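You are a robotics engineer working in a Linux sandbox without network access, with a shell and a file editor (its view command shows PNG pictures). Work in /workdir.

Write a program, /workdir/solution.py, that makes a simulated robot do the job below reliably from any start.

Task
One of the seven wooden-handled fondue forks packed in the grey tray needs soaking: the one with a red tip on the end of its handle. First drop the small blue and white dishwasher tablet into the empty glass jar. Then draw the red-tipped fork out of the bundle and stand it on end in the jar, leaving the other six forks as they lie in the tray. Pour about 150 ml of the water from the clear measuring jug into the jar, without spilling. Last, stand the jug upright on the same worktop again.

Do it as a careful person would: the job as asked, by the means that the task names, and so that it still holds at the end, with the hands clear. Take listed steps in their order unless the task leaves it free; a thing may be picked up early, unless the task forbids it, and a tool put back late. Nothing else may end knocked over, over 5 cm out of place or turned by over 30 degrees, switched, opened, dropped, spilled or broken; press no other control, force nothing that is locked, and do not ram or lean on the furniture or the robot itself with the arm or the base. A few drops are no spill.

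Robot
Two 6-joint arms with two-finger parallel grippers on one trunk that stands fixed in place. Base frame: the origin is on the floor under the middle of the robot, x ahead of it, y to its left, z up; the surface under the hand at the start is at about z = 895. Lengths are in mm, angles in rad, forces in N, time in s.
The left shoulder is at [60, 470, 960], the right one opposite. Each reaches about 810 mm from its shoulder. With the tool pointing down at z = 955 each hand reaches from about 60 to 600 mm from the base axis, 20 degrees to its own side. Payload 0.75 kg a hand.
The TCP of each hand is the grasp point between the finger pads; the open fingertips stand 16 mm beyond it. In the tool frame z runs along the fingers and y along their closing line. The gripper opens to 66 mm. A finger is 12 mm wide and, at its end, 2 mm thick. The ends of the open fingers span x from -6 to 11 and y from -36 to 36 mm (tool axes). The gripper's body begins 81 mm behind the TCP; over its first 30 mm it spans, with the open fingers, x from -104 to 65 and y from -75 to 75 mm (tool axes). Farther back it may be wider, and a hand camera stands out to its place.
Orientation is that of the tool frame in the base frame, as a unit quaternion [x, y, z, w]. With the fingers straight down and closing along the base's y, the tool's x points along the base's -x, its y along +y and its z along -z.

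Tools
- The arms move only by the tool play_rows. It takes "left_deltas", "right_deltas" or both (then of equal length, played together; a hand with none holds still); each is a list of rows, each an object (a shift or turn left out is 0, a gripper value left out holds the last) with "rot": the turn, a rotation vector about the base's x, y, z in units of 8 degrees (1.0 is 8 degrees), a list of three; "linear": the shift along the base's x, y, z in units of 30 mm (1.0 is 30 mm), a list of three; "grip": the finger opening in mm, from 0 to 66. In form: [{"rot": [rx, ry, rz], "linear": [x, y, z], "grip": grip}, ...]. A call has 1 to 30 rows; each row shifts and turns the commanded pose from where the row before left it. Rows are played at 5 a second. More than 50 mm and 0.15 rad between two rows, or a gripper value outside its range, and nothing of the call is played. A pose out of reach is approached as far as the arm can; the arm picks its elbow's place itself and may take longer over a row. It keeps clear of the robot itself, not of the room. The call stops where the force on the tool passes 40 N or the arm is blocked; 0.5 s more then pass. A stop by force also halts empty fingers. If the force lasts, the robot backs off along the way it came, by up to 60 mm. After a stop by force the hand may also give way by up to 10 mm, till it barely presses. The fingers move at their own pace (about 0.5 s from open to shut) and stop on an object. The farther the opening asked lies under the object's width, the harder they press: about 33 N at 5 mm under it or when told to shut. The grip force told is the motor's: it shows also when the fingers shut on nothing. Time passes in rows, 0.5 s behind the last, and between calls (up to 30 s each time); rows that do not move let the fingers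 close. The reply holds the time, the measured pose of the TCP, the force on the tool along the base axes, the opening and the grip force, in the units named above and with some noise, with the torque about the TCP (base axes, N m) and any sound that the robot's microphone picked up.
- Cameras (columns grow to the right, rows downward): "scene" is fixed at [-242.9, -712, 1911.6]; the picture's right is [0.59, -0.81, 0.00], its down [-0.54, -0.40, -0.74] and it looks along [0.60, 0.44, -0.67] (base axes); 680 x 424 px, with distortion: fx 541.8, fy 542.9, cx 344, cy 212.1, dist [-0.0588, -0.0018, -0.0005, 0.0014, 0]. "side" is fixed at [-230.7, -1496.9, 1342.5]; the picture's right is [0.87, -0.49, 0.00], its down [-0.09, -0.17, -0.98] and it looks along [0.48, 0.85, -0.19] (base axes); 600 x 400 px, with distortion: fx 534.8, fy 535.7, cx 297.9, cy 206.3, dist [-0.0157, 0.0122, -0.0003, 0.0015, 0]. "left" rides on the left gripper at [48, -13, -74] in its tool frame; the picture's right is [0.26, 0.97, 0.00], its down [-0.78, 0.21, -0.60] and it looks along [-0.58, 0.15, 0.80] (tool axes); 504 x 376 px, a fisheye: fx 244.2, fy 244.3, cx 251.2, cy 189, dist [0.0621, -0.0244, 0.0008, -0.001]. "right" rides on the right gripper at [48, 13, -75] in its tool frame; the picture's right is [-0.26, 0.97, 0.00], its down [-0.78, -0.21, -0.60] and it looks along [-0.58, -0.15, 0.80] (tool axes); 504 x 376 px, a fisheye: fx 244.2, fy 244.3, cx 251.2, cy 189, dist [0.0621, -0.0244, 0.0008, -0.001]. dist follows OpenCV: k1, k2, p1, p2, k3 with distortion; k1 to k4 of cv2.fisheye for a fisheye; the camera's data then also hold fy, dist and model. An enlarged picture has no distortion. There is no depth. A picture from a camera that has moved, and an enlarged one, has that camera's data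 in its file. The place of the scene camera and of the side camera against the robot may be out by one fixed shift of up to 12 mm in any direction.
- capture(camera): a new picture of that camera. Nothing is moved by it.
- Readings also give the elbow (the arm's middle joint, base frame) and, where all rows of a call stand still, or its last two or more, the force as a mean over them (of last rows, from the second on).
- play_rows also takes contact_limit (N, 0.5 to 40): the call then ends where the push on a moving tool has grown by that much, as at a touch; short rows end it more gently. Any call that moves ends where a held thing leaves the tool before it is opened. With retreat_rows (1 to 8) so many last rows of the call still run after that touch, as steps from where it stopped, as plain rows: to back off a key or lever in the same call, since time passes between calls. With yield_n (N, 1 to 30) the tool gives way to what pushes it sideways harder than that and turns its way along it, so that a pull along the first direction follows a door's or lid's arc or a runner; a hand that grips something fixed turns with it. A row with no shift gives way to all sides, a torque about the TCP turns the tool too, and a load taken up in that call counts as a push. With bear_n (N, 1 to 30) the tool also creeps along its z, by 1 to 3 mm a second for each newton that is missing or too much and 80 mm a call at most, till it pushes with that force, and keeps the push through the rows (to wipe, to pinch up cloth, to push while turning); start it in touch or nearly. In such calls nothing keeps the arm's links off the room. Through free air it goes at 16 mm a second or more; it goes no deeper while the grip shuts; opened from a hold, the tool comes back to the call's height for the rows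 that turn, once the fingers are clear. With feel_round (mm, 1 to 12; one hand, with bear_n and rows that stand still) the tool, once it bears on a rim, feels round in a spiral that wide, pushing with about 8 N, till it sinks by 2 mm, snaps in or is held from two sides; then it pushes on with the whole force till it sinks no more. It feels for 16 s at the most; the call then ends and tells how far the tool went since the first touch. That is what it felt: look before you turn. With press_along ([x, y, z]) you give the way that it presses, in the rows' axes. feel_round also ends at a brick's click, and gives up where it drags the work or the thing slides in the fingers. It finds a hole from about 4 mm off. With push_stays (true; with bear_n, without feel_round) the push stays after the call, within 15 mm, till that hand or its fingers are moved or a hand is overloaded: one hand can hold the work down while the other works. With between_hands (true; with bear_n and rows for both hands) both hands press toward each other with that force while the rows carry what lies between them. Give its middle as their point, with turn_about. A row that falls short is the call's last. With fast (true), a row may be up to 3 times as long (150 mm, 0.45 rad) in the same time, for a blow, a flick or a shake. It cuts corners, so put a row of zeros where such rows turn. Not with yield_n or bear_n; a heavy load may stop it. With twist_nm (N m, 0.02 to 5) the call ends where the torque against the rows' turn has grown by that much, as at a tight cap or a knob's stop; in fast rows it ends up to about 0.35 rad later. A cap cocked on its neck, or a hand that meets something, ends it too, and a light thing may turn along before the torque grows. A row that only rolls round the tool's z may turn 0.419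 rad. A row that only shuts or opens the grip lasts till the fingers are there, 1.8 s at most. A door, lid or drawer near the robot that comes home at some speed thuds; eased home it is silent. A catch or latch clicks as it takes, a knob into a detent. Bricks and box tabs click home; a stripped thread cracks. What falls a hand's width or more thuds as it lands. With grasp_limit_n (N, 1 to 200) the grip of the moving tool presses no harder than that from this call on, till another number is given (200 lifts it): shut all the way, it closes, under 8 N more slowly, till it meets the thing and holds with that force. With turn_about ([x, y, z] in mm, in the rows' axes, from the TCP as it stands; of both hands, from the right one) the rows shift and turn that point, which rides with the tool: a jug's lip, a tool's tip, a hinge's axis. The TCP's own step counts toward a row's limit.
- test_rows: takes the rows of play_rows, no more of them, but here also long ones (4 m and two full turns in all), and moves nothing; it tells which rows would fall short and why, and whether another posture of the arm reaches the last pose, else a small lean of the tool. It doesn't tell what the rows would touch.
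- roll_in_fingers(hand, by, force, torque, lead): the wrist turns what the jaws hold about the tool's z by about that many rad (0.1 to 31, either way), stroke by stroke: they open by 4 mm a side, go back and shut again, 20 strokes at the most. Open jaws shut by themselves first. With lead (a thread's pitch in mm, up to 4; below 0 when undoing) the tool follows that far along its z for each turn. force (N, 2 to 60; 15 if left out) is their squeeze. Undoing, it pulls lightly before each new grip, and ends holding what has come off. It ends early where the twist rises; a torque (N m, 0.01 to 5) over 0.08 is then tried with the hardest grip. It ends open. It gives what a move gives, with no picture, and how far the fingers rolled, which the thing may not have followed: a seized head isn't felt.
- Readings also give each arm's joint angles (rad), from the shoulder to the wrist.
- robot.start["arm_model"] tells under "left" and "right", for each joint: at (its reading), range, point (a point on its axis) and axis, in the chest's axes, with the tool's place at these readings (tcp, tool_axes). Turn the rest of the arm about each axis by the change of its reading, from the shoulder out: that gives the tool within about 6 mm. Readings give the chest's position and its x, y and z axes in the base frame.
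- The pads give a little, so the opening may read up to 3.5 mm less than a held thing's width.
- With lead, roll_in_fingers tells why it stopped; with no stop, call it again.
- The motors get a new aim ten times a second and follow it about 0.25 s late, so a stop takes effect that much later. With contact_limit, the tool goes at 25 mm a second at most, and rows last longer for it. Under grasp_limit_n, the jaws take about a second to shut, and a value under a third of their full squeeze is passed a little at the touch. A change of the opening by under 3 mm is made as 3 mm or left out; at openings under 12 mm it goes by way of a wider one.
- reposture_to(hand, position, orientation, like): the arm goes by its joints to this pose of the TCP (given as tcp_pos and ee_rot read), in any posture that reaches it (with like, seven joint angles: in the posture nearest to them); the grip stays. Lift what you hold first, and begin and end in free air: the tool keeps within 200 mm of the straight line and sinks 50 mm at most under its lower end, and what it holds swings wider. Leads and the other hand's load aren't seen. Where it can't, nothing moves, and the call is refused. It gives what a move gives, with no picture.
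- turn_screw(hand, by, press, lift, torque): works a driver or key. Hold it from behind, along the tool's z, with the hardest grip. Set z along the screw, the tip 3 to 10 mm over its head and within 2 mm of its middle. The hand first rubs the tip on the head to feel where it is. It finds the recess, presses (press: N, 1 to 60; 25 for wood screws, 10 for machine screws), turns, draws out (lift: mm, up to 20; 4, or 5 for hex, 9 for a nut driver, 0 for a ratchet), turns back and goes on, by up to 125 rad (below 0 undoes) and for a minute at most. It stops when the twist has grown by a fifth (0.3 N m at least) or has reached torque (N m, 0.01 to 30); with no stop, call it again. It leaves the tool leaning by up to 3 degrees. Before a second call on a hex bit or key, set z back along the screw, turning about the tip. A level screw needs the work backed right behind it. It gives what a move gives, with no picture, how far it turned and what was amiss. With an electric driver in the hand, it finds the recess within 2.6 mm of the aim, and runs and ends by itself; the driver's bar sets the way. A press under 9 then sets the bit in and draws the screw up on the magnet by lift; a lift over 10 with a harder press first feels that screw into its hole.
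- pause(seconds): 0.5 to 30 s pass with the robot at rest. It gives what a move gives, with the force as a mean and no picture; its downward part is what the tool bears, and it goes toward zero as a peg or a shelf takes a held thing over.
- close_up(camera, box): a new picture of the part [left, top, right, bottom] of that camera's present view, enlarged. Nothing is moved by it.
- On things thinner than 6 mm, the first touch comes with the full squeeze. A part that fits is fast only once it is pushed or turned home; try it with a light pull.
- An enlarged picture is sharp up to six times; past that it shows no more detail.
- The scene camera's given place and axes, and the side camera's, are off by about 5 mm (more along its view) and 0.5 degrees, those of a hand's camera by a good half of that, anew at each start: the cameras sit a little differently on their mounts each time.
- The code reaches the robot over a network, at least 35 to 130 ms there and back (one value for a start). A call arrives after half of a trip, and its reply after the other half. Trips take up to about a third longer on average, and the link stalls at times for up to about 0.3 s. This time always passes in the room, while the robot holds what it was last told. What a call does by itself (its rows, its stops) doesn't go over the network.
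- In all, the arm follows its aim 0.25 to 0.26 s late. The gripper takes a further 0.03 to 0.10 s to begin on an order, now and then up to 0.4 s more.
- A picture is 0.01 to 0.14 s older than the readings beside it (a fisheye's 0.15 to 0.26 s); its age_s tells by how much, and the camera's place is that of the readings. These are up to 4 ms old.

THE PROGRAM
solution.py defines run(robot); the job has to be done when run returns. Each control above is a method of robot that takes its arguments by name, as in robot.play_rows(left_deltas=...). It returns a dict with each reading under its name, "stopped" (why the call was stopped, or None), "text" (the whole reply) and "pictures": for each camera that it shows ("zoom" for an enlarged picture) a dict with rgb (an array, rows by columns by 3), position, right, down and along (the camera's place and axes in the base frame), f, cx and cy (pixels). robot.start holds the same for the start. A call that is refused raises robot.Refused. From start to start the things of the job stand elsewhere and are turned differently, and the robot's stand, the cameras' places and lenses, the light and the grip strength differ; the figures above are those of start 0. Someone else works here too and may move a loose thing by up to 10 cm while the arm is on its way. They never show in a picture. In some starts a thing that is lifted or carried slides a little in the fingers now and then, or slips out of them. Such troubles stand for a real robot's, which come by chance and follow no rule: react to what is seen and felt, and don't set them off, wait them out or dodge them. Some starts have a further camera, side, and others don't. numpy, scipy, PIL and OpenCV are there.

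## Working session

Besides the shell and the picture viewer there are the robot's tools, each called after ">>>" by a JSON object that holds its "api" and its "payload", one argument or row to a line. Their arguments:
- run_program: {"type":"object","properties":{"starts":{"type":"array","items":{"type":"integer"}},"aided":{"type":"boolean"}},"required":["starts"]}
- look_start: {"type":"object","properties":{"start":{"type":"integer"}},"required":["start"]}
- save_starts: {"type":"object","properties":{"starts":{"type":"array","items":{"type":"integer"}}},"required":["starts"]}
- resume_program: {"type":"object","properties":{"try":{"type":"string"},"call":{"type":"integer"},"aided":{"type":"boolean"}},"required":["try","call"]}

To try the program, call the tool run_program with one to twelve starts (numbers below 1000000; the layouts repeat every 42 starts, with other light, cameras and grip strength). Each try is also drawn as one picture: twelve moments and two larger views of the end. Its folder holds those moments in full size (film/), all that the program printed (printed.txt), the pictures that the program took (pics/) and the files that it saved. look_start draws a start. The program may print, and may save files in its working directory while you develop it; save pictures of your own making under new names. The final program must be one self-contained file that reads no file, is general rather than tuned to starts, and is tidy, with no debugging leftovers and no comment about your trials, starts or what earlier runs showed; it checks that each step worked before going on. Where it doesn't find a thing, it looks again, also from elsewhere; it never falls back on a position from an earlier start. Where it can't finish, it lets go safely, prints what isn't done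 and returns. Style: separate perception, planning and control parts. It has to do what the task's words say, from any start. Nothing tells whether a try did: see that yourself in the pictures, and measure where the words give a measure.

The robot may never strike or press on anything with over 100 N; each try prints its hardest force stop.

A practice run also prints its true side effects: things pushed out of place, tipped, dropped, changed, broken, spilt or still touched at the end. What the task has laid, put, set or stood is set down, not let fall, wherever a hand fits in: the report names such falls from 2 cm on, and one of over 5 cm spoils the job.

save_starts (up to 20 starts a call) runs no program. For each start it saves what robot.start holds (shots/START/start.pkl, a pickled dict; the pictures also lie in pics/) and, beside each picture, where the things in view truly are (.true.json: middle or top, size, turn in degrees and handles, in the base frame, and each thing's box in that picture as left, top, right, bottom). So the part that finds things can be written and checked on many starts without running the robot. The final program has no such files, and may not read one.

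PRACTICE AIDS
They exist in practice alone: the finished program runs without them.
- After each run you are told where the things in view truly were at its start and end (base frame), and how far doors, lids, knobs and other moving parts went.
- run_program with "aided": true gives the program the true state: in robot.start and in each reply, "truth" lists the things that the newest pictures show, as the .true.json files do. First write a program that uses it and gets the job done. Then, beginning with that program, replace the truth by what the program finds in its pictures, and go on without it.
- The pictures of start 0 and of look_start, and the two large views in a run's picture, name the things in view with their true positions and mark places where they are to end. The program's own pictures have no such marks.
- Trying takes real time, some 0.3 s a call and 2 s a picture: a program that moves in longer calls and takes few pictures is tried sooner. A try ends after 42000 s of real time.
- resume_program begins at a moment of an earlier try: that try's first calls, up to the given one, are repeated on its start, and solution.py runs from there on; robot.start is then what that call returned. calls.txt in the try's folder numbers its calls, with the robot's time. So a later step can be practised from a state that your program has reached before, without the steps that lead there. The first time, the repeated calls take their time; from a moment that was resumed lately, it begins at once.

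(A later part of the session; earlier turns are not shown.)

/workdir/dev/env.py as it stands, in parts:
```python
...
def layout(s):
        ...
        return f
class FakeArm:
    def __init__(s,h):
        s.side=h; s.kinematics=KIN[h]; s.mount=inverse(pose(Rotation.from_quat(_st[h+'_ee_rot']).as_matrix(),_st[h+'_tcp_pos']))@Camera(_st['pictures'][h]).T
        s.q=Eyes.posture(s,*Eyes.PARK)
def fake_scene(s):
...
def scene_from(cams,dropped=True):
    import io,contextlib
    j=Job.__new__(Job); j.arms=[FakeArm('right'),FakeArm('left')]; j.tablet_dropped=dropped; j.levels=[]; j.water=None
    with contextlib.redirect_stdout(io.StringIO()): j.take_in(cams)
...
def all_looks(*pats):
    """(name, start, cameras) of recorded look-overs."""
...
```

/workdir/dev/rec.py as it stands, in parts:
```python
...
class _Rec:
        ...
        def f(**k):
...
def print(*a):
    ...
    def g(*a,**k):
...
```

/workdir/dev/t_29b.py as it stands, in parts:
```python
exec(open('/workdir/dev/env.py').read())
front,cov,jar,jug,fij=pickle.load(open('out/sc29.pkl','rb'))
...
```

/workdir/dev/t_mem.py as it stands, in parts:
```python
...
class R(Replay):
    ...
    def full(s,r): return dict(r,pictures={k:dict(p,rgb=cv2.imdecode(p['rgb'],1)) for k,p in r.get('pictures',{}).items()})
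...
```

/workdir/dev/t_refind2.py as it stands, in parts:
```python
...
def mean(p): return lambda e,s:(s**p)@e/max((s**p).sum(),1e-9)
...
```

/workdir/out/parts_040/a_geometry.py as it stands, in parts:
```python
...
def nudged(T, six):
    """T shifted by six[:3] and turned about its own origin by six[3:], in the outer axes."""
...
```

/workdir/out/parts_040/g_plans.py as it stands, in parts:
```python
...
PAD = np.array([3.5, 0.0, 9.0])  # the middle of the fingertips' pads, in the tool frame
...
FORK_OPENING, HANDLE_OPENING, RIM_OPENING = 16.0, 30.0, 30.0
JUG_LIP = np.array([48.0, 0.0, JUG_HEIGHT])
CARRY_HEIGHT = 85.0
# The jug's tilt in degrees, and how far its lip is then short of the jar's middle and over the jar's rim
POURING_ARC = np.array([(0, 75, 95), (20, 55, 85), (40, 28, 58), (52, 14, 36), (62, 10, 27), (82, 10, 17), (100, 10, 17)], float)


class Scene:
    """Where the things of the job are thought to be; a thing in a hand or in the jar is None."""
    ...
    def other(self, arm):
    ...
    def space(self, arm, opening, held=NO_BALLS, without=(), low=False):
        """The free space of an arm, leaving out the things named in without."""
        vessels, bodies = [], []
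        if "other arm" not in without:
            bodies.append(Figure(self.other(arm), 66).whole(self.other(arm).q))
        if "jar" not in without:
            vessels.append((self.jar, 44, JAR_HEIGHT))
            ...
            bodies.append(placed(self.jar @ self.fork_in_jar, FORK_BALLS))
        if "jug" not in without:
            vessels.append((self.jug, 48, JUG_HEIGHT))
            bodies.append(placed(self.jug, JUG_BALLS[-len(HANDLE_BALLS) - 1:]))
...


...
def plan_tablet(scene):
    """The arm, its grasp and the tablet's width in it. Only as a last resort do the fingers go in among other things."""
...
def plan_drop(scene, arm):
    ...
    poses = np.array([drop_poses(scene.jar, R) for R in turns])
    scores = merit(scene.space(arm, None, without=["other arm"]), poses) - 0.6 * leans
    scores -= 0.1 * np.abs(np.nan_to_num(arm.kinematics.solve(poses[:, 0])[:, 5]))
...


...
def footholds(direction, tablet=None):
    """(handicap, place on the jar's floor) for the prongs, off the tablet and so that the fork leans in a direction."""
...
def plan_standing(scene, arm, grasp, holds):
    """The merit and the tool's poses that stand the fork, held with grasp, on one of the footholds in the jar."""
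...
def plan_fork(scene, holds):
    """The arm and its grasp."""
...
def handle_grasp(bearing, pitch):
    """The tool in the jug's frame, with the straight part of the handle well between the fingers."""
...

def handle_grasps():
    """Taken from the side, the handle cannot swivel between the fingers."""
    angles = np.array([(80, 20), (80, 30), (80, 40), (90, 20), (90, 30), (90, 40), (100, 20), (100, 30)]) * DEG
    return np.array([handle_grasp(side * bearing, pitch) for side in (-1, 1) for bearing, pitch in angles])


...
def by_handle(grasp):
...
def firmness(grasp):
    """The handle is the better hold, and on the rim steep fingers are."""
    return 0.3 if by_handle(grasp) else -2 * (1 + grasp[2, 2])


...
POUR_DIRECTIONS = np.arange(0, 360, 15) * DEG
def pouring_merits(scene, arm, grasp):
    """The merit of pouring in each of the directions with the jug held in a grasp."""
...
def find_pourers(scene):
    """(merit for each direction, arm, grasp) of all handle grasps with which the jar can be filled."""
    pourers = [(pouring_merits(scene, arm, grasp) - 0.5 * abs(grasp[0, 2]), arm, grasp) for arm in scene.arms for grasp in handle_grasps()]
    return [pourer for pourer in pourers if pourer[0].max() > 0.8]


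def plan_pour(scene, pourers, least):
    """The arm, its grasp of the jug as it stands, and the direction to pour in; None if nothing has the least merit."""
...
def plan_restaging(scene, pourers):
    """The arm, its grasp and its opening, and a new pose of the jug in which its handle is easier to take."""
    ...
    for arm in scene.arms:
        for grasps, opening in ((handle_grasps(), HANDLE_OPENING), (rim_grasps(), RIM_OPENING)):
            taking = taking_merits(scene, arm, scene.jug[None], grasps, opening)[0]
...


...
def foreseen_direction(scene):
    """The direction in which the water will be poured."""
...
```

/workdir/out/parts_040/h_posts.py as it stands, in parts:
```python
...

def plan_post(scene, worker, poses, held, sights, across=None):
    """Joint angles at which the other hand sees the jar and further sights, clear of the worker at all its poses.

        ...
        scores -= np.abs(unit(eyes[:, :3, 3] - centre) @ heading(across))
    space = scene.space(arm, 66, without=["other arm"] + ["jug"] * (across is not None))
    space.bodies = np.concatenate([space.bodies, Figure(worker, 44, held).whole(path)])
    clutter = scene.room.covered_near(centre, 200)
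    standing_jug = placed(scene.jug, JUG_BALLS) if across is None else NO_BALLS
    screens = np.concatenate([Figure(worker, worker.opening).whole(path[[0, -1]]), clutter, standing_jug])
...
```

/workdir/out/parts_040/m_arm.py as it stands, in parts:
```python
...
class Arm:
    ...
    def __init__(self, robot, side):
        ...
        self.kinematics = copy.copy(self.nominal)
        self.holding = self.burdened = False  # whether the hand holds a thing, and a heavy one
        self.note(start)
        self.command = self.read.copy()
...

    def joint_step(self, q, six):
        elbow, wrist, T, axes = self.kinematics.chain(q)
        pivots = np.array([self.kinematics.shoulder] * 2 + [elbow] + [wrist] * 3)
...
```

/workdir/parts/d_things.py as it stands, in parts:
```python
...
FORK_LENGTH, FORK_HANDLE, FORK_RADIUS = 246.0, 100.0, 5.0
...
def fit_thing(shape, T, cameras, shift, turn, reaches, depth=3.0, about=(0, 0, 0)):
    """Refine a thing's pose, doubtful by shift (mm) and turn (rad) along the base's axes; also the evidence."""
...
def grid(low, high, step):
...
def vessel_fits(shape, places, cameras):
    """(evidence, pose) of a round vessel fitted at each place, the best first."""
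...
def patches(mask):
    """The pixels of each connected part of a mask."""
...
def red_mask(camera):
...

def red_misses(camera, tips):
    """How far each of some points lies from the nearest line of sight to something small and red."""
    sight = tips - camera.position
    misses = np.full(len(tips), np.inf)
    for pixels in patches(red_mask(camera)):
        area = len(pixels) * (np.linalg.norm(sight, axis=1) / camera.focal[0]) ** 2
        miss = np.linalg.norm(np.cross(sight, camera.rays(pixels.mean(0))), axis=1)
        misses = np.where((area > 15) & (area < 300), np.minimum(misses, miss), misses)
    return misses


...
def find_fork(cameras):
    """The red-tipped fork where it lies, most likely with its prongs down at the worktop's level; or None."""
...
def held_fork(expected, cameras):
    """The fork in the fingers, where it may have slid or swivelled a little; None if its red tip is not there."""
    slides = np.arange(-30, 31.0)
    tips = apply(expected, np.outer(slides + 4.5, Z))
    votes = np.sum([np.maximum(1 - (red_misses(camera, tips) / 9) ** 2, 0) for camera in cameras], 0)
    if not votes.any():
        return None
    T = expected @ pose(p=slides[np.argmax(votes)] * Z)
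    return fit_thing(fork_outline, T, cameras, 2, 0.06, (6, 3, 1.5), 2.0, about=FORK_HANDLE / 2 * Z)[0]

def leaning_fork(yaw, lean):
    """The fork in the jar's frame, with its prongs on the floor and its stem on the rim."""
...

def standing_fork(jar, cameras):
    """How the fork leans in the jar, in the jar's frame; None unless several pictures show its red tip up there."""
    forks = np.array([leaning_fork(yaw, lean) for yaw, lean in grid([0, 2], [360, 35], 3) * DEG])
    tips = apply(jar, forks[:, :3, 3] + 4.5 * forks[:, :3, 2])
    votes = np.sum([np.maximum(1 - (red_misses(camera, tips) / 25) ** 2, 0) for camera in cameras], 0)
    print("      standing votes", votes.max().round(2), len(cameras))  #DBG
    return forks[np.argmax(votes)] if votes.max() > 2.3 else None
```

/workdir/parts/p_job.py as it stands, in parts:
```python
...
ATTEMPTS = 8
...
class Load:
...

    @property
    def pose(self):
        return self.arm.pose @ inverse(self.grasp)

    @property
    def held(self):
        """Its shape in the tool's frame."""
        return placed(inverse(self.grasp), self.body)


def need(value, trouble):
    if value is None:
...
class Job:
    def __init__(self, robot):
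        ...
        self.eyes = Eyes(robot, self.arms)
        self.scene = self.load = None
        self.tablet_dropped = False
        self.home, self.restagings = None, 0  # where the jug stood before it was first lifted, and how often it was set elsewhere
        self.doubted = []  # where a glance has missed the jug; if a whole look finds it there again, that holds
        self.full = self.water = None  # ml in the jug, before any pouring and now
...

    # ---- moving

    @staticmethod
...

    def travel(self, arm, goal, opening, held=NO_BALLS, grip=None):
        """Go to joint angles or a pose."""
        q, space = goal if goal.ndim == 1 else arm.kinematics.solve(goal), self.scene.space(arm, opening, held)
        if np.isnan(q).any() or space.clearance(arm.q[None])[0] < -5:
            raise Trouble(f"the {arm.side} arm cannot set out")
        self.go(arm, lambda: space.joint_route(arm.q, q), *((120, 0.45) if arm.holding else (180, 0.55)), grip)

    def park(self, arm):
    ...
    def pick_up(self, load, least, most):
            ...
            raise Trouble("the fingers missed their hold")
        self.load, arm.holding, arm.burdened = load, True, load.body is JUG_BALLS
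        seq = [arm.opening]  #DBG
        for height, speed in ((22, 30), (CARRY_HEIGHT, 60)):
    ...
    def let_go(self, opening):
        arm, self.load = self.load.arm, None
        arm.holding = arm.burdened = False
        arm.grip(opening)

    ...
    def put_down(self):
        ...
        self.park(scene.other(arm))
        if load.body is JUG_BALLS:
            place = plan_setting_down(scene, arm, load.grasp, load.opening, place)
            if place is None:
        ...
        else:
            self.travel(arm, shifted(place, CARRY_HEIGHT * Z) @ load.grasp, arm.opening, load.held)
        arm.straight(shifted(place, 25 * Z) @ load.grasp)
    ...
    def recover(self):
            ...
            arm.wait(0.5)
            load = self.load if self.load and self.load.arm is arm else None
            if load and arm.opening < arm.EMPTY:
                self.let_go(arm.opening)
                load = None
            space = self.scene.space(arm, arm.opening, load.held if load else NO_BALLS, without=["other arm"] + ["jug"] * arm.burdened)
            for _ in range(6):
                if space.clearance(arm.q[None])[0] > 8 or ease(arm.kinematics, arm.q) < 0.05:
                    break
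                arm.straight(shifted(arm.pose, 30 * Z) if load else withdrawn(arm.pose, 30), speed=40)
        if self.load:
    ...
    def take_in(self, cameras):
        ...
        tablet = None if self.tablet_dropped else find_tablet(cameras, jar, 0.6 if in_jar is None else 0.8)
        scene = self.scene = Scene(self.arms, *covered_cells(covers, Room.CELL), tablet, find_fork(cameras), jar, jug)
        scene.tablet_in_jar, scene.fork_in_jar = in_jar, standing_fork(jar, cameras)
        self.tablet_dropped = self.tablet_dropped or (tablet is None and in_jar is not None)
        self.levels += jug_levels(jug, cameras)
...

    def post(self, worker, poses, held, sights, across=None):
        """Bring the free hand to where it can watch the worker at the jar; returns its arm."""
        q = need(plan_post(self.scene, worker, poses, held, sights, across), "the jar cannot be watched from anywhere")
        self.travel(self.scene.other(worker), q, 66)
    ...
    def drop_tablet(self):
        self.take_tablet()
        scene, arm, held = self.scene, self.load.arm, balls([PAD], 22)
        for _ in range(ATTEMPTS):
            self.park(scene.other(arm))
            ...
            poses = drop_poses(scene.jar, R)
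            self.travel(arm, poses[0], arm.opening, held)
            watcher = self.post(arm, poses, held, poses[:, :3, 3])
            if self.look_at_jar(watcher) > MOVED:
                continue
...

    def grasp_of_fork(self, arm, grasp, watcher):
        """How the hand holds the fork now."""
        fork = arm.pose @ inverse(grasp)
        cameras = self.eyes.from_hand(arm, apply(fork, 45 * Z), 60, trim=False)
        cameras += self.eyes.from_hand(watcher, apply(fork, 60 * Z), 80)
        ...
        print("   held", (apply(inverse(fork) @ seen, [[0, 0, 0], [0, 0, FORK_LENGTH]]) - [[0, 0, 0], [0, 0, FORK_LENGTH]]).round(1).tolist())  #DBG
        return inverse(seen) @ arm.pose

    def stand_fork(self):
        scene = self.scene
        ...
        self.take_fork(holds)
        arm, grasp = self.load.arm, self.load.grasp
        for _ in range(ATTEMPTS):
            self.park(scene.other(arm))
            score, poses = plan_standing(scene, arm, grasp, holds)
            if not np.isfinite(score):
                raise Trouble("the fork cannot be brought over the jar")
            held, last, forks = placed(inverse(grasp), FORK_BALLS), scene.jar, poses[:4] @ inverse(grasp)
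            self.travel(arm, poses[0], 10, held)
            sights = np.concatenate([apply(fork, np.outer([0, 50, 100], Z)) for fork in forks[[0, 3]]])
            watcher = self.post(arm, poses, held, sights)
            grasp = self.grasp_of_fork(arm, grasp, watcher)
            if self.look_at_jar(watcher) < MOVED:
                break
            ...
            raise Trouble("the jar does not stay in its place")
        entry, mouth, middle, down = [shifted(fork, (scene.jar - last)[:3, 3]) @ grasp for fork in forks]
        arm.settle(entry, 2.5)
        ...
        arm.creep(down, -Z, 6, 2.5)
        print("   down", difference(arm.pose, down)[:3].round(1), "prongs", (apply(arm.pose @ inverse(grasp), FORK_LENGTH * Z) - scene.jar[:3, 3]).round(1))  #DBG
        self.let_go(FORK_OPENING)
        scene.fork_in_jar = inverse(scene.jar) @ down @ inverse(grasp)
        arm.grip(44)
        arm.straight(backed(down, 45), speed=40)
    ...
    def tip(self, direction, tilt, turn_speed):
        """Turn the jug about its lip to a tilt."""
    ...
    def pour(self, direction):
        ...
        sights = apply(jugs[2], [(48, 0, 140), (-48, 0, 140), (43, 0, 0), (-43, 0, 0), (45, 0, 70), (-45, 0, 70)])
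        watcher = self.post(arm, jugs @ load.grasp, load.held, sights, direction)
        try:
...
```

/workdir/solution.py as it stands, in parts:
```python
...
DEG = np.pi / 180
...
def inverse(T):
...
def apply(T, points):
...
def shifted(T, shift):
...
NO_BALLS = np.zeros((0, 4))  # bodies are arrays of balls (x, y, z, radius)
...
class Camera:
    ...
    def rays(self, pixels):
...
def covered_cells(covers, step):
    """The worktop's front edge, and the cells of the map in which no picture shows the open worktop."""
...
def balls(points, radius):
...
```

```bash
cd /workdir && export OMP_NUM_THREADS=1 && cat > dev/edit.py <<'EOF'
def edit(p, pairs):
    s=open(p).read()
    for a,b in pairs:
        assert s.count(a)==1,(a,s.count(a))
        s=s.replace(a,b)
    open(p,'w').write(s)
EOF
python3 - <<'EOF'
exec(open('dev/edit.py').read())
edit('parts/m_arm.py',[
('''        self.holding = self.burdened = False  # whether the hand holds a thing, and a heavy one
''','''        self.load = None
        self.holding = False  # whether the loss of the load breaks a move off
'''),
('''    def joint_step(self, q, six):
''','''    @property
    def held(self):
        """The shape of the load in the tool's frame."""
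        return placed(inverse(self.load.grasp), self.load.body) if self.load else NO_BALLS

    @property
    def burdened(self):
        return bool(self.load) and self.load.body is JUG_BALLS

    def joint_step(self, q, six):
'''),
])
edit('parts/g_plans.py',[
('''        vessels, bodies = [], []
        if "other arm" not in without:
            bodies.append(Figure(self.other(arm), 66).whole(self.other(arm).q))
''','''        vessels, bodies, other = [], [], self.other(arm)
        if "other arm" not in without:
            bodies.append(Figure(other, 66, other.held).whole(other.q))
'''),
('''        if "jug" not in without:
''','''        if "jug" not in without and not (arm.burdened or other.burdened):
'''),
('''def handle_grasps():
    """Taken from the side, the handle cannot swivel between the fingers."""
    angles = np.array([(80, 20), (80, 30), (80, 40), (90, 20), (90, 30), (90, 40), (100, 20), (100, 30)]) * DEG
    return np.array([handle_grasp(side * bearing, pitch) for side in (-1, 1) for bearing, pitch in angles])
''','''def handle_grasps(angles):
    return np.array([handle_grasp(side * bearing, pitch) for side in (-1, 1) for bearing, pitch in np.array(angles) * DEG])
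'''),
('''CARRY_HEIGHT = 85.0
''','''CARRY_HEIGHT = 85.0
# Bearing and pitch of the fingers on the jug's handle, in degrees; the more from the side, the less it can swivel in them
POURING_HOLDS = [(80, 20), (80, 30), (80, 40), (90, 20), (90, 30), (90, 40), (100, 20), (100, 30)]
CARRYING_HOLDS = POURING_HOLDS + [(75, 26), (75, 35), (68, 28), (68, 40)]
'''),
('''    """The handle is the better hold, and on the rim steep fingers are."""
    return 0.3 if by_handle(grasp) else -2 * (1 + grasp[2, 2])
''','''    """The handle from the side is the best hold, and on the rim steep fingers are."""
    return 0.3 - 4 * max(grasp[0, 2] - 0.17, 0) if by_handle(grasp) else -2 * (1 + grasp[2, 2])
'''),
('''    pourers = [(pouring_merits(scene, arm, grasp) - 0.5 * abs(grasp[0, 2]), arm, grasp) for arm in scene.arms for grasp in handle_grasps()]
''','''    pourers = [(pouring_merits(scene, arm, grasp) - 0.5 * abs(grasp[0, 2]), arm, grasp)
               for arm in scene.arms for grasp in handle_grasps(POURING_HOLDS)]
'''),
('''((handle_grasps(), HANDLE_OPENING)''','''((handle_grasps(CARRYING_HOLDS), HANDLE_OPENING)'''),
])
edit('parts/h_posts.py',[
('''without=["other arm"] + ["jug"] * (across is not None))''','''without=["other arm"])'''),
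('''placed(scene.jug, JUG_BALLS) if across is None else NO_BALLS''','''NO_BALLS if worker.burdened else placed(scene.jug, JUG_BALLS)'''),
('''def plan_post(scene, worker, poses, held, sights, across=None):''','''def plan_post(scene, worker, poses, sights, across=None):'''),
('''Figure(worker, 44, held)''','''Figure(worker, 44, worker.held)'''),
])
edit('parts/d_things.py',[
('''def red_misses(camera, tips):
    """How far each of some points lies from the nearest line of sight to something small and red."""
    sight = tips - camera.position
    misses = np.full(len(tips), np.inf)
    for pixels in patches(red_mask(camera)):
        area = len(pixels) * (np.linalg.norm(sight, axis=1) / camera.focal[0]) ** 2
        miss = np.linalg.norm(np.cross(sight, camera.rays(pixels.mean(0))), axis=1)
        misses = np.where((area > 15) & (area < 300), np.minimum(misses, miss), misses)
    return misses
''','''def red_votes(cameras, forks, within):
    """For each of some poses of the fork: how many pictures show something small and red near its tip."""
    tips, votes = forks[:, :3, 3] + 4.5 * forks[:, :3, 2], np.zeros(len(forks))
    for camera in cameras:
        sight, misses = tips - camera.position, np.full(len(tips), float(within))
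        for pixels in patches(red_mask(camera)):
            area = len(pixels) * (np.linalg.norm(sight, axis=1) / camera.focal[0]) ** 2
            miss = np.linalg.norm(np.cross(sight, camera.rays(pixels.mean(0))), axis=1)
            misses = np.where((area > 15) & (area < 300), np.minimum(misses, miss), misses)
        votes += 1 - (misses / within) ** 2
    return votes
'''),
('''    slides = np.arange(-30, 31.0)
    tips = apply(expected, np.outer(slides + 4.5, Z))
    votes = np.sum([np.maximum(1 - (red_misses(camera, tips) / 9) ** 2, 0) for camera in cameras], 0)
    if not votes.any():
        return None
    T = expected @ pose(p=slides[np.argmax(votes)] * Z)
    return fit_thing(fork_outline, T, cameras,''','''    forks = np.array([expected @ pose(p=slide * Z) for slide in range(-30, 31)])
    votes = red_votes(cameras, forks, 9)
    if not votes.any():
        return None
    return fit_thing(fork_outline, forks[np.argmax(votes)], cameras,'''),
('''def standing_fork(jar, cameras):
    """How the fork leans in the jar, in the jar's frame; None unless several pictures show its red tip up there."""
    forks = np.array([leaning_fork(yaw, lean) for yaw, lean in grid([0, 2], [360, 35], 3) * DEG])
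    tips = apply(jar, forks[:, :3, 3] + 4.5 * forks[:, :3, 2])
    votes = np.sum([np.maximum(1 - (red_misses(camera, tips) / 25) ** 2, 0) for camera in cameras], 0)
    print("      standing votes", votes.max().round(2), len(cameras))  #DBG
    return forks[np.argmax(votes)] if votes.max() > 2.3 else None
''','''def standing_fork(jar, cameras, lying, expected):
    """How the fork leans in the jar, in the jar's frame; None if its red tip does not show up there as well as where it may lie.

    Where it is expected to stand, one picture will do.
    """
    forks = np.array([leaning_fork(yaw, lean) for yaw, lean in grid([0, 2], [360, 35], 3) * DEG])
    votes = red_votes(cameras, jar @ forks, 25)
    rival = 0 if lying is None else red_votes(cameras, lying[None], 25)[0]
    print("      standing votes", votes.max().round(2), "rival", np.round(rival, 2), len(cameras))  #DBG
    if votes.max() < max(2.3 if expected is None else 0.8, rival - 0.5):
        return None
    if expected is not None:
        votes -= np.linalg.norm(forks[:, :3, 3] - expected[:3, 3], axis=1) / 500
    return forks[np.argmax(votes)]
'''),
])
edit('parts/p_job.py',[
('''
    @property
    def held(self):
        """Its shape in the tool's frame."""
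        return placed(inverse(self.grasp), self.body)
''',''),
('''        self.scene = self.load = None
''','''        self.scene = None
'''),
('''    # ---- moving
''','''    @property
    def load(self):
        return next((arm.load for arm in self.arms if arm.load), None)

    # ---- moving
'''),
('''    def travel(self, arm, goal, opening, held=NO_BALLS, grip=None):''','''    def travel(self, arm, goal, opening, grip=None):'''),
('''self.scene.space(arm, opening, held)
''','''self.scene.space(arm, opening, arm.held)
'''),
('''if arm.holding else (180, 0.55))''','''if arm.load else (180, 0.55))'''),
('''        self.load, arm.holding, arm.burdened = load, True, load.body is JUG_BALLS
''','''        arm.load, arm.holding = load, True
'''),
('''        arm, self.load = self.load.arm, None
        arm.holding = arm.burdened = False
''','''        arm = self.load.arm
        arm.load, arm.holding = None, False
'''),
('''        if load.body is JUG_BALLS:
            place = plan''','''        if arm.burdened:
            place = plan'''),
('''@ load.grasp, arm.opening, load.held)''','''@ load.grasp, arm.opening)'''),
('''            load = self.load if self.load and self.load.arm is arm else None
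            if load and arm.opening < arm.EMPTY:
                self.let_go(arm.opening)
                load = None
            space = self.scene.space(arm, arm.opening, load.held if load else NO_BALLS, without=["other arm"] + ["jug"] * arm.burdened)
''','''            if arm.load and arm.opening < arm.EMPTY:
                self.let_go(arm.opening)
            space = self.scene.space(arm, arm.opening, arm.held, without=["other arm"])
'''),
('''shifted(arm.pose, 30 * Z) if load else''','''shifted(arm.pose, 30 * Z) if arm.load else'''),
('''        scene = self.scene = Scene(self.arms, *covered_cells(covers, Room.CELL), tablet, find_fork(cameras), jar, jug)
        scene.tablet_in_jar, scene.fork_in_jar = in_jar, standing_fork(jar, cameras)
''','''        fork = find_fork(cameras)
        stood = self.stood = standing_fork(jar, cameras, fork, self.stood)
        scene = self.scene = Scene(self.arms, *covered_cells(covers, Room.CELL), tablet, fork, jar, jug)
        scene.tablet_in_jar, scene.fork_in_jar = in_jar, stood
'''),
('''    def post(self, worker, poses, held, sights, across=None):''','''    def post(self, worker, poses, sights, across=None):'''),
('''plan_post(self.scene, worker, poses, held, sights, across)''','''plan_post(self.scene, worker, poses, sights, across)'''),
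('''        scene, arm, held = self.scene, self.load.arm, balls([PAD], 22)
''','''        scene, arm = self.scene, self.load.arm
'''),
('''            self.travel(arm, poses[0], arm.opening, held)
            watcher = self.post(arm, poses, held, poses[:, :3, 3])
''','''            self.travel(arm, poses[0], arm.opening)
            watcher = self.post(arm, poses, poses[:, :3, 3])
'''),
('''    def grasp_of_fork(self, arm, grasp, watcher):
        """How the hand holds the fork now."""
        fork = arm.pose @ inverse(grasp)
''','''    def look_at_fork(self, watcher):
        """Find how the fork lies in the fingers now."""
        arm, fork = self.load.arm, self.load.pose
'''),
('''        return inverse(seen) @ arm.pose

    def stand_fork''','''        self.load.grasp = inverse(seen) @ arm.pose

    def stand_fork'''),
('''        arm, grasp = self.load.arm, self.load.grasp
        for _ in range(ATTEMPTS):
            self.park(scene.other(arm))
            score, poses = plan_standing(scene, arm, grasp, holds)
''','''        arm, load = self.load.arm, self.load
        for _ in range(ATTEMPTS):
            self.park(scene.other(arm))
            score, poses = plan_standing(scene, arm, load.grasp, holds)
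'''),
('''            held, last, forks = placed(inverse(grasp), FORK_BALLS), scene.jar, poses[:4] @ inverse(grasp)
            self.travel(arm, poses[0], 10, held)
''','''            last, forks = scene.jar, poses[:4] @ inverse(load.grasp)
            self.travel(arm, poses[0], 10)
'''),
('''            watcher = self.post(arm, poses, held, sights)
            grasp = self.grasp_of_fork(arm, grasp, watcher)
''','''            watcher = self.post(arm, poses, sights)
            self.look_at_fork(watcher)
'''),
('''(scene.jar - last)[:3, 3]) @ grasp for''','''(scene.jar - last)[:3, 3]) @ load.grasp for'''),
('''apply(arm.pose @ inverse(grasp), FORK_LENGTH * Z)''','''apply(load.pose, FORK_LENGTH * Z)'''),
('''        scene.fork_in_jar = inverse(scene.jar) @ down @ inverse(grasp)
''','''        scene.fork_in_jar = self.stood = inverse(scene.jar) @ down @ inverse(load.grasp)
'''),
('''jugs @ load.grasp, load.held, sights''','''jugs @ load.grasp, sights'''),
('''        self.tablet_dropped = False
''','''        self.tablet_dropped = False
        self.stood = None  # how the fork was last known to stand in the jar
'''),
('''        stood = self.stood = standing_fork(jar, cameras, fork, self.stood)
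''','''        stood = standing_fork(jar, cameras, fork, self.stood)
        self.stood = self.stood if stood is None else stood
'''),
])
edit('dev/env.py',[
("class FakeArm:\n","class FakeArm:\n    held=NO_BALLS; burdened=False\n"),
("j.tablet_dropped=dropped;","j.tablet_dropped=dropped; j.stood=None;"),
])
EOF
grep -n "\.held\b\|red_misses\|handle_grasps\|grasp_of_fork" parts/*.py dev/rec.py | cut -c1-170; dev/build.sh dev/rec.py; python3 -m pyflakes solution.py 2>/dev/null | head
cat > dev/t_stand.py <<'EOF'
exec(open('/workdir/dev/env.py').read())
import io,contextlib,time
for name,s,cams in all_looks(*sys.argv[1:]):
    L=layout(s); o=io.StringIO()
    with contextlib.redirect_stdout(o):
        jar=vessel_fits(jar_outline,[L['jar']],cams)[0][1]
        F=find_fork(cams); S=standing_fork(jar,cams,F,None)
    print(name,None if F is None else F[:2,3].round(),S is not None,o.getvalue().split('\n')[-2].strip(),flush=True)
EOF
python3 dev/t_stand.py 040_start107[123] 041_start1080 > out/a.txt & python3 dev/t_stand.py 041_start107[678] 041_start1081 039_start1066 > out/b.txt; wait; cat out/a.txt out/b.txt
```

```text
parts/g_plans.py:43:            bodies.append(Figure(other, 66, other.held).whole(other.q))
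parts/g_plans.py:189:def handle_grasps(angles):
parts/g_plans.py:282:               for arm in scene.arms for grasp in handle_grasps(POURING_HOLDS)]
parts/g_plans.py:313:        for grasps, opening in ((handle_grasps(CARRYING_HOLDS), HANDLE_OPENING), (rim_grasps(), RIM_OPENING)):
parts/h_posts.py:44:    space.bodies = np.concatenate([space.bodies, Figure(worker, 44, worker.held).whole(path)])
parts/p_job.py:63:        q, space = goal if goal.ndim == 1 else arm.kinematics.solve(goal), self.scene.space(arm, opening, arm.held)
parts/p_job.py:141:            space = self.scene.space(arm, arm.opening, arm.held, without=["other arm"])
2446 solution.py
040_start1071:25 [ 319. -237.] False standing votes 1.0 rival 3.0 12
040_start1071:98 [ 319. -237.] False standing votes 0.99 rival 3.0 13
040_start1071:189 None False standing votes 1.97 rival 0 13
040_start1071:215 None True standing votes 3.89 rival 0 21
040_start1071:285 None False standing votes 1.0 rival 0 12
040_start1071:312 None True standing votes 2.92 rival 0 20
040_start1071:430 None False standing votes 1.0 rival 0 12
040_start1071:457 None True standing votes 2.92 rival 0 20
040_start1072:25 [319. -19.] False standing votes 0.0 rival 5.99 12
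040_start1072:100 [318. -19.] False standing votes 0.0 rival 5.99 13
040_start1072:187 [ 634. -252.] True standing votes 6.94 rival 1.99 13
040_start1072:265 [ 635. -251.] True standing votes 5.95 rival 2.0 12
040_start1072:390 [ 634. -251.] True standing votes 5.95 rival 2.0 12
040_start1073:27 [ 319. -113.] False standing votes 1.0 rival 4.0 14
040_start1073:104 [ 319. -113.] False standing votes 1.98 rival 4.97 15
040_start1073:194 [429.  21.] True standing votes 5.87 rival 4.0 15
040_start1073:262 [429.  22.] True standing votes 5.29 rival 3.99 14
040_start1073:384 [432.  20.] True standing votes 5.87 rival 4.0 14
041_start1080:27 [321.  -3.] False standing votes 0.0 rival 6.97 14
041_start1080:99 [320.  -4.] False standing votes 0.0 rival 3.99 13
041_start1080:187 [620. -80.] True standing votes 3.98 rival 1.99 13
041_start1080:312 [625. -87.] True standing votes 2.98 rival 1.98 12
041_start1076:25 [ 370. -138.] False standing votes 0.46 rival 5.99 12
041_start1076:99 [ 370. -138.] False standing votes 0.43 rival 6.99 13
041_start1076:186 [ 589. -118.] True standing votes 7.95 rival 1.99 13
041_start1076:310 [ 588. -118.] True standing votes 6.96 rival 1.99 12
041_start1077:25 [319. -17.] False standing votes 0.0 rival 5.99 12
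041_start1077:98 [319. -17.] False standing votes 0.0 rival 5.99 13
041_start1077:189 [589. 133.] True standing votes 4.92 rival 1.98 13
041_start1077:258 [587. 130.] True standing votes 3.98 rival 1.99 12
041_start1077:381 [589. 133.] True standing votes 3.98 rival 1.98 12
041_start1078:25 [321. 104.] False standing votes 0.0 rival 5.0 12
041_start1078:96 [321. 105.] False standing votes 0.0 rival 4.0 13
041_start1078:194 [562. -72.] True standing votes 4.95 rival 1.99 13
041_start1078:262 [563. -73.] True standing votes 4.95 rival 1.99 12
041_start1078:387 [562. -73.] True standing votes 3.96 rival 1.99 12
041_start1081:25 [319.  45.] False standing votes 0.0 rival 6.97 12
041_start1081:96 [319.  45.] False standing votes 0.0 rival 3.99 13
041_start1081:189 None True standing votes 6.81 rival 0 13
041_start1081:258 None True standing votes 4.96 rival 0 12
041_start1081:381 None True standing votes 4.95 rival 0 12
039_start1066:25 [366. -53.] False standing votes 1.0 rival 5.99 12
039_start1066:98 [366. -54.] False standing votes 1.0 rival 6.99 13
039_start1066:184 [310.  43.] True standing votes 4.99 rival 1.99 13
039_start1066:301 [310.  43.] True standing votes 3.99 rival 1.99 12
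```

```bash
cd /workdir && export OMP_NUM_THREADS=1 && cat > dev/t_margin.py <<'EOF'
"""Planner margins: every layout with jittered things; prints what fails."""
exec(open('/workdir/dev/env.py').read())
import time
def gn(g): return ('H' if g[2,3]<110 else 'R%d/'%round(np.arctan2(g[1,3],g[0,3])/DEG))+'%d,%d'%(round(np.arctan2(g[1,2],g[0,2])/DEG),round(np.arcsin(-g[2,2])/DEG))
def jittered(s,rng):
    sc=fake_scene(s); cov=sc.room.covered
    cov=ndimage.shift(cov,rng.integers(-1,2,2)*(rng.random(2)<0.5),order=0,mode='nearest')|cov
    j=lambda T,sg,yaw:nudged(T,np.r_[rng.normal(0,sg,2),0,0,0,rng.normal(0,yaw*DEG)])
    return Scene(sc.arms,sc.room.front+rng.integers(-3,4),cov,j(sc.tablet,2,3),j(sc.fork,2,0.5),j(sc.jar,2.5,0),j(sc.jug,2.5,3))
for s in (map(int,sys.argv[1:]) if sys.argv[1:] else range(42)):
    rng=np.random.default_rng(s); outs=[]; t=time.time()
    for n in range(5):
        sc=jittered(s,rng); out=''
        if plan_tablet(sc) is None: out+='NOTABLET '
        holds=footholds(foreseen_direction(sc),np.r_[rng.uniform(-14,14,2),0])
        p=plan_fork(sc,holds)
        if p is None: outs.append(out+'NOFORK'); continue
        poses=plan_standing(sc,*p,holds)[1]; sc.fork_in_jar=inverse(sc.jar)@poses[3]@inverse(p[1])
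        for k in range(4):
            pourers=find_pourers(sc); p=plan_pour(sc,pourers,1/(1+k))
            if p: break
            r=plan_restaging(sc,pourers)
            if r is None: p=plan_pour(sc,pourers,0.0); out+='norestage '; break
            out+='%s%s>'%(r[0].side[0],gn(r[1])); sc.jug=nudged(r[3],np.r_[rng.normal(0,3,2),0,0,0,rng.normal(0,4*DEG)])
        outs.append(out+('NOPOUR' if p is None else p[0].side[0]+gn(p[1])))
    print(s,' | '.join(outs),'%.0fs'%(time.time()-t),flush=True)
EOF
python3 dev/t_29.py 2>&1 | tail -0; python3 dev/t_margin.py 29 33; nohup python3 dev/t_margin.py > out/margin.txt 2>&1 &
```

```text
29 lH-75,35>lH-80,40 | lH-80,30 | lH-75,35>lH-80,40 | lH-75,35>lH-90,40 | lH-75,35>rH75,35>rH75,35>lH-80,40 5s
33 rR83/0,50>rH90,30 | rH-90,40>rH80,20 | rH-80,40>rH80,20 | rH-90,40>rH-80,40>rH-80,40>rH-80,40>NOPOUR | rH-90,40>rH-100,20 9s
```

```bash
cd /workdir && sleep 400; cat out/margin.txt
```

```text
0 rR-97/-180,50>lH100,20 | rR72/155,50>lH90,20 | rR-97/-180,50>lH80,20>lH80,20>lH80,30 | rR72/155,50>lH100,20>lH100,30 | rR72/155,50>lH80,30 33s
1 rR-122/155,50>rH-100,20 | rR-122/155,50>rH-100,20 | rR-122/155,50>rH80,30 | rR-122/155,50>rH-100,20 | rR-122/155,50>rH80,30 10s
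2 rR97/180,50>rH-100,30 | rR-47/-130,50>rH-90,20 | rR72/155,50>rH90,20 | rR-47/-130,50>rH-90,20 | rR-47/-130,50>rH-90,20 14s
3 rH80,30 | rH80,30 | rH90,30 | rH90,30 | rH90,40 3s
4 lR47/130,50>lH90,40 | lR47/130,50>lH90,40 | rH-90,30>lH-80,40 | lR72/155,50>lH90,30 | rH-90,30>lH-80,40>lH90,20 7s
5 rH80,40 | rH80,40 | rH90,20 | rH90,20 | rH80,40 5s
6 rH80,30 | rH90,40 | rH90,40 | rH90,40 | rH90,40 4s
7 rR-72/-155,50>lH90,40 | rR72/155,50>lH90,20 | rR72/155,50>lH90,20 | rR72/155,50>lH90,20 | rR72/155,50>lH80,20 8s
8 lH-100,30>lH-80,40 | lH-100,30 | lH-90,40 | lH-100,30 | lH-90,40 4s
9 rH100,30>lH-80,40 | lH-80,40 | rH90,40>lH-80,40 | rH90,40>lH-90,40 | lH-80,40 6s
10 rH-90,30 | rH-90,30 | rH-100,20 | rH-90,30 | rH-90,30 7s
11 rH90,40>lH-80,40 | rH90,40>lH-80,40 | rH90,40>lH-80,40 | rH90,40>lH-80,40 | rH90,40>lH-80,40 8s
12 rH90,20 | rH90,40 | rH90,40 | rH90,40 | rH90,40 5s
13 rH100,30 | rH100,30 | rH100,30 | rH80,20 | rH100,30 5s
14 rR-147/130,50>rH80,30 | rH100,30 | rH100,30 | rR-147/130,50>rH100,20 | rR-147/130,50>rH100,20 7s
Traceback (most recent call last):
  File "/workdir/dev/t_margin.py", line 22, in <module>
    r=plan_restaging(sc,pourers)
  File "/workdir/parts/g_plans.py", line 306, in plan_restaging
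    worth = np.max([taking_merits(scene, arm, jugs, grasp[None], HANDLE_OPENING)[:, 0] + 2 * pouring.max()
ValueError: zero-size array to reduction operation maximum which has no identity
```

```bash
cd /workdir && export OMP_NUM_THREADS=1 && cat > dev/t_m2.py <<'EOF'
src=open('/workdir/dev/t_margin.py').read().split('for s in (map')[0]; exec(src)
for s in range(42):
    rng=np.random.default_rng(s); out=[]
    for n in range(4):
        sc=jittered(s,rng) if n else fake_scene(s)
        m=[(pouring_merits(sc,arm,g),arm,g) for arm in sc.arms for g in handle_grasps(POURING_HOLDS)]
        b=max(m,key=lambda x:x[0].max())
        out.append('%s%s d%d %.1f n%d'%(b[1].side[0],gn(b[2]),POUR_DIRECTIONS[b[0].argmax()]/DEG+.5,b[0].max(),sum(x[0].max()>0.9 for x in m)))
    print(s,sc.jar[:2,3].round(),sc.room.front,out)
EOF
python3 dev/t_m2.py
```

```text
0 [398. 160.] 282.0 ['lH-80,20 d345 2.0 n21', 'lH-80,20 d345 2.0 n21', 'lH-80,20 d345 2.0 n21', 'lH-80,20 d345 2.0 n18']
1 [497.  21.] 282.0 ['lH-100,20 d0 2.0 n28', 'lH-100,20 d0 2.0 n28', 'lH-100,20 d0 2.0 n28', 'lH-100,20 d0 2.0 n28']
2 [303.  20.] 231.0 ['rH-80,20 d105 2.0 n32', 'rH-80,40 d150 2.0 n32', 'rH-80,20 d105 2.0 n32', 'rH-80,40 d150 2.0 n32']
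3 [479.  43.] 231.0 ['lH-80,40 d30 2.0 n25', 'lH-80,40 d30 2.0 n25', 'lH-80,40 d30 2.0 n26', 'lH-80,40 d30 2.0 n25']
4 [478. 148.] 227.0 ['lH-80,40 d45 2.0 n16', 'lH-80,40 d45 2.0 n16', 'lH-80,40 d45 2.0 n16', 'lH-80,40 d45 2.0 n16']
5 [442. -17.] 283.0 ['rH-80,40 d135 2.0 n32', 'rH-80,40 d135 2.0 n32', 'rH-80,40 d135 2.0 n32', 'rH-80,40 d135 2.0 n32']
6 [451.  21.] 228.0 ['rH-100,20 d105 2.0 n32', 'rH-100,20 d105 2.0 n32', 'rH-100,20 d105 2.0 n32', 'rH-100,20 d105 2.0 n32']
7 [477. 105.] 283.0 ['lH-80,40 d45 2.0 n21', 'lH-80,20 d0 2.0 n21', 'lH-80,40 d45 2.0 n22', 'lH-80,40 d45 2.0 n21']
8 [515. 226.] 283.0 ['lH-80,20 d0 2.0 n16', 'lH-80,20 d0 2.0 n16', 'lH-80,20 d0 2.0 n16', 'lH-80,20 d0 2.0 n16']
9 [393. 238.] 233.0 ['lH-80,20 d0 2.0 n16', 'lH-80,20 d0 2.0 n16', 'lH-80,20 d0 2.0 n16', 'lH-80,20 d0 2.0 n16']
10 [454.  56.] 280.0 ['lH-80,40 d30 2.0 n31', 'lH-80,40 d30 2.0 n31', 'lH-80,40 d30 2.0 n32', 'lH-80,40 d30 2.0 n31']
11 [471. 124.] 229.0 ['lH-80,20 d0 2.0 n19', 'lH-80,20 d0 2.0 n18', 'lH-80,20 d0 2.0 n19', 'lH-80,20 d0 2.0 n18']
12 [403. -20.] 233.0 ['rH-80,20 d90 2.0 n32', 'rH-80,20 d90 2.0 n32', 'rH-80,20 d90 2.0 n32', 'rH-80,20 d90 2.0 n32']
13 [488.  72.] 228.0 ['lH-80,40 d30 2.0 n23', 'lH-80,40 d30 2.0 n23', 'lH-80,40 d45 2.0 n20', 'lH-80,40 d30 2.0 n23']
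14 [488.  14.] 233.0 ['rH-100,20 d105 2.0 n27', 'rH-100,20 d105 2.0 n25', 'rH-100,20 d105 2.0 n27', 'rH-100,20 d105 2.0 n27']
15 [532.  79.] 278.0 ['lH-90,40 d45 2.0 n16', 'lH-80,40 d45 2.0 n16', 'lH-80,40 d45 2.0 n16', 'lH-90,40 d45 2.0 n16']
16 [373. 140.] 228.0 ['lH-80,20 d345 2.0 n25', 'lH-80,20 d345 2.0 n25', 'lH-80,20 d345 2.0 n25', 'lH-80,20 d345 2.0 n25']
17 [473. -27.] 228.0 ['rH-90,20 d90 2.0 n26', 'rH-90,20 d90 2.0 n28', 'rH-90,20 d90 2.0 n27', 'rH-90,20 d90 2.0 n28']
18 [509. 157.] 283.0 ['lH-80,20 d0 2.0 n16', 'lH-80,20 d0 2.0 n16', 'lH-80,20 d0 2.0 n16', 'lH-80,20 d0 2.0 n16']
19 [393. 225.] 232.0 ['lH-80,20 d0 2.0 n16', 'lH-80,20 d0 2.0 n16', 'lH-80,20 d0 2.0 n16', 'lH-80,20 d0 2.0 n16']
20 [ 472. -107.] 232.0 ['rH-80,20 d75 2.0 n20', 'rH-80,20 d75 2.0 n21', 'rH-80,20 d75 2.0 n21', 'rH-80,20 d75 2.0 n20']
21 [342. -59.] 231.0 ['rH-80,20 d90 2.0 n32', 'rH-80,20 d90 2.0 n32', 'rH-80,20 d90 2.0 n32', 'rH-80,20 d90 2.0 n32']
22 [465.  46.] 227.0 ['lH-80,40 d30 2.0 n26', 'lH-80,40 d30 2.0 n27', 'lH-80,40 d30 2.0 n27', 'lH-80,40 d30 2.0 n26']
23 [288.  47.] 230.0 ['rH-80,20 d105 2.0 n32', 'rH-80,20 d105 2.0 n32', 'rH-80,20 d105 2.0 n32', 'rH-80,20 d105 2.0 n32']
24 [444. 280.] 279.0 ['lH-80,20 d0 2.0 n16', 'lH-80,20 d0 2.0 n16', 'lH-80,20 d0 2.0 n16', 'lH-80,20 d0 2.0 n16']
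25 [ 517. -173.] 231.0 ['rH-90,20 d60 2.0 n16', 'rH-80,20 d60 2.0 n16', 'rH-80,20 d60 2.0 n16', 'rH-80,20 d60 2.0 n16']
26 [435.  42.] 283.0 ['rH-100,20 d105 2.0 n32', 'rH-100,20 d105 2.0 n32', 'rH-100,20 d105 2.0 n32', 'rH-100,20 d105 2.0 n32']
27 [483. 138.] 233.0 ['lH-80,20 d0 2.0 n16', 'lH-80,20 d0 2.0 n16', 'lH-80,20 d0 2.0 n16', 'lH-80,20 d0 2.0 n16']
28 [480. 153.] 230.0 ['lH80,20 d285 2.0 n14', 'lH80,20 d285 2.0 n14', 'lH80,20 d285 2.0 n14', 'lH-80,40 d45 2.0 n16']
29 [488. 218.] 330.0 ['lH-80,20 d0 2.0 n16', 'lH-80,20 d0 2.0 n16', 'lH-80,20 d0 2.0 n16', 'lH-80,20 d0 2.0 n16']
30 [408. 122.] 227.0 ['lH-80,20 d345 2.0 n26', 'lH-80,20 d345 2.0 n25', 'lH-80,20 d345 2.0 n27', 'lH-80,20 d345 2.0 n26']
31 [487. 184.] 229.0 ['lH-100,20 d15 2.0 n15', 'lH80,20 d300 2.0 n15', 'lH-80,40 d45 2.0 n15', 'lH80,20 d300 2.0 n15']
32 [387. 135.] 227.0 ['lH-80,20 d345 2.0 n25', 'lH-80,20 d345 2.0 n25', 'lH-80,20 d345 2.0 n25', 'lH-80,20 d345 2.0 n25']
33 [472.  85.] 228.0 ['lH-80,40 d45 2.0 n22', 'lH-80,40 d45 2.0 n23', 'lH-80,40 d45 2.0 n21', 'lH-80,40 d45 2.0 n23']
34 [436.  24.] 231.0 ['rH-90,40 d135 2.0 n32', 'rH-90,40 d135 2.0 n32', 'rH-90,40 d135 2.0 n32', 'rH-90,40 d135 2.0 n32']
35 [463. 136.] 229.0 ['lH-80,20 d0 2.0 n17', 'lH-80,40 d45 2.0 n18', 'lH-80,20 d0 2.0 n17', 'lH-80,20 d0 2.0 n17']
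36 [389. 156.] 227.0 ['lH-80,20 d345 2.0 n18', 'lH-80,20 d345 2.0 n18', 'lH-80,20 d345 2.0 n18', 'lH-80,20 d345 2.0 n20']
37 [523. 148.] 282.0 ['lH-80,40 d45 2.0 n16', 'lH-80,20 d0 2.0 n16', 'lH-80,40 d45 2.0 n16', 'lH-80,20 d0 2.0 n16']
38 [387. 147.] 232.0 ['lH-80,20 d345 2.0 n23', 'lH-80,20 d345 2.0 n23', 'lH-80,20 d345 2.0 n23', 'lH-80,20 d345 2.0 n23']
39 [393.  12.] 283.0 ['rH-80,40 d135 2.0 n32', 'rH-80,40 d135 2.0 n32', 'rH-80,40 d135 2.0 n32', 'rH-80,40 d135 2.0 n32']
40 [495.  42.] 228.0 ['lH-90,40 d45 1.8 n22', 'lH-90,40 d45 1.7 n21', 'rH-100,20 d105 1.7 n21', 'lH-90,40 d45 1.8 n22']
41 [422. 273.] 233.0 ['lH-80,20 d0 2.0 n16', 'lH-80,20 d0 2.0 n16', 'lH-80,20 d0 2.0 n16', 'lH-80,20 d0 2.0 n16']
```

```bash
cd /workdir && export OMP_NUM_THREADS=1 && cat > dev/t_m3.py <<'EOF'
src=open('/workdir/dev/t_margin.py').read().split('for s in (map')[0]; exec(src)
s=15; rng=np.random.default_rng(s)
for n in range(5):
    sc=jittered(s,rng); d=foreseen_direction(sc)
    holds=footholds(d,np.r_[rng.uniform(-14,14,2),0]); p=plan_fork(sc,holds)
    poses=plan_standing(sc,*p,holds)[1]; F=sc.fork_in_jar=inverse(sc.jar)@poses[3]@inverse(p[1])
    m=[(pouring_merits(sc,arm,g),arm,g) for arm in sc.arms for g in handle_grasps(POURING_HOLDS)]
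    print(sc.jar[:2,3].round(),'foreseen',round(d/DEG),'tip',F[:3,3].round(),'best',max(x[0].max() for x in m))
for s in (15,3,4,18,25,28,37,40):
    sc=fake_scene(s); out=[]
    for yaw in range(0,360,30):
        sc.fork_in_jar=leaning_fork(yaw*DEG,24*DEG)
        m=[(pouring_merits(sc,arm,g),arm,g) for arm in sc.arms for g in handle_grasps(POURING_HOLDS)]
        b=max(m,key=lambda x:x[0].max()); out.append('%d:%.1f(%d)'%(yaw,b[0].max(),POUR_DIRECTIONS[b[0].argmax()]/DEG+.5))
    print(s,' '.join(out))
EOF
python3 dev/t_m3.py
```

```text
[533.  88.] foreseen 45 tip [ 63. -44. 231.] best 1.8776385184381257
[532.  83.] foreseen 45 tip [-44.  63. 231.] best 0.8706326852524552
[534.  81.] foreseen 45 tip [-42.  60. 235.] best 0.7738502514252267
[534.  83.] foreseen 45 tip [ 57. -40. 239.] best 1.8700528514752726
[535.  81.] foreseen 45 tip [ 69.  -6. 239.] best 1.9269446843771894
15 0:2.0(45) 30:2.0(45) 60:1.7(45) 90:1.8(45) 120:1.4(45) 150:-inf(0) 180:-inf(0) 210:1.4(270) 240:1.7(270) 270:2.0(270) 300:2.0(270) 330:2.0(15)
3 0:2.0(30) 30:2.0(45) 60:1.8(105) 90:1.9(30) 120:1.8(105) 150:1.2(105) 180:1.3(105) 210:1.6(270) 240:1.9(270) 270:2.0(270) 300:2.0(270) 330:2.0(0)
4 0:2.0(45) 30:2.0(45) 60:1.7(0) 90:1.9(45) 120:1.6(60) 150:-inf(0) 180:-inf(0) 210:1.8(270) 240:1.9(285) 270:2.0(285) 300:2.0(285) 330:2.0(15)
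18 0:2.0(0) 30:2.0(0) 60:1.9(0) 90:1.9(45) 120:1.8(60) 150:-inf(0) 180:-inf(0) 210:1.7(270) 240:1.9(285) 270:2.0(285) 300:2.0(285) 330:2.0(0)
25 0:2.0(0) 30:2.0(60) 60:2.0(60) 90:2.0(75) 120:1.8(60) 150:1.6(90) 180:-inf(0) 210:-inf(0) 240:1.8(300) 270:1.9(315) 300:1.9(0) 330:2.0(0)
28 0:1.9(45) 30:1.9(45) 60:1.6(45) 90:1.9(45) 120:1.7(60) 150:-inf(0) 180:-inf(0) 210:1.7(270) 240:1.9(285) 270:2.0(285) 300:2.0(285) 330:2.0(285)
37 0:2.0(45) 30:2.0(45) 60:1.9(0) 90:1.9(45) 120:1.8(60) 150:-inf(0) 180:-inf(0) 210:1.6(285) 240:1.9(285) 270:2.0(285) 300:2.0(285) 330:2.0(15)
40 0:1.8(45) 30:1.8(45) 60:1.6(45) 90:1.6(30) 120:1.6(105) 150:1.1(105) 180:1.2(105) 210:1.3(270) 240:1.6(270) 270:1.6(270) 300:1.6(270) 330:1.7(330)
```

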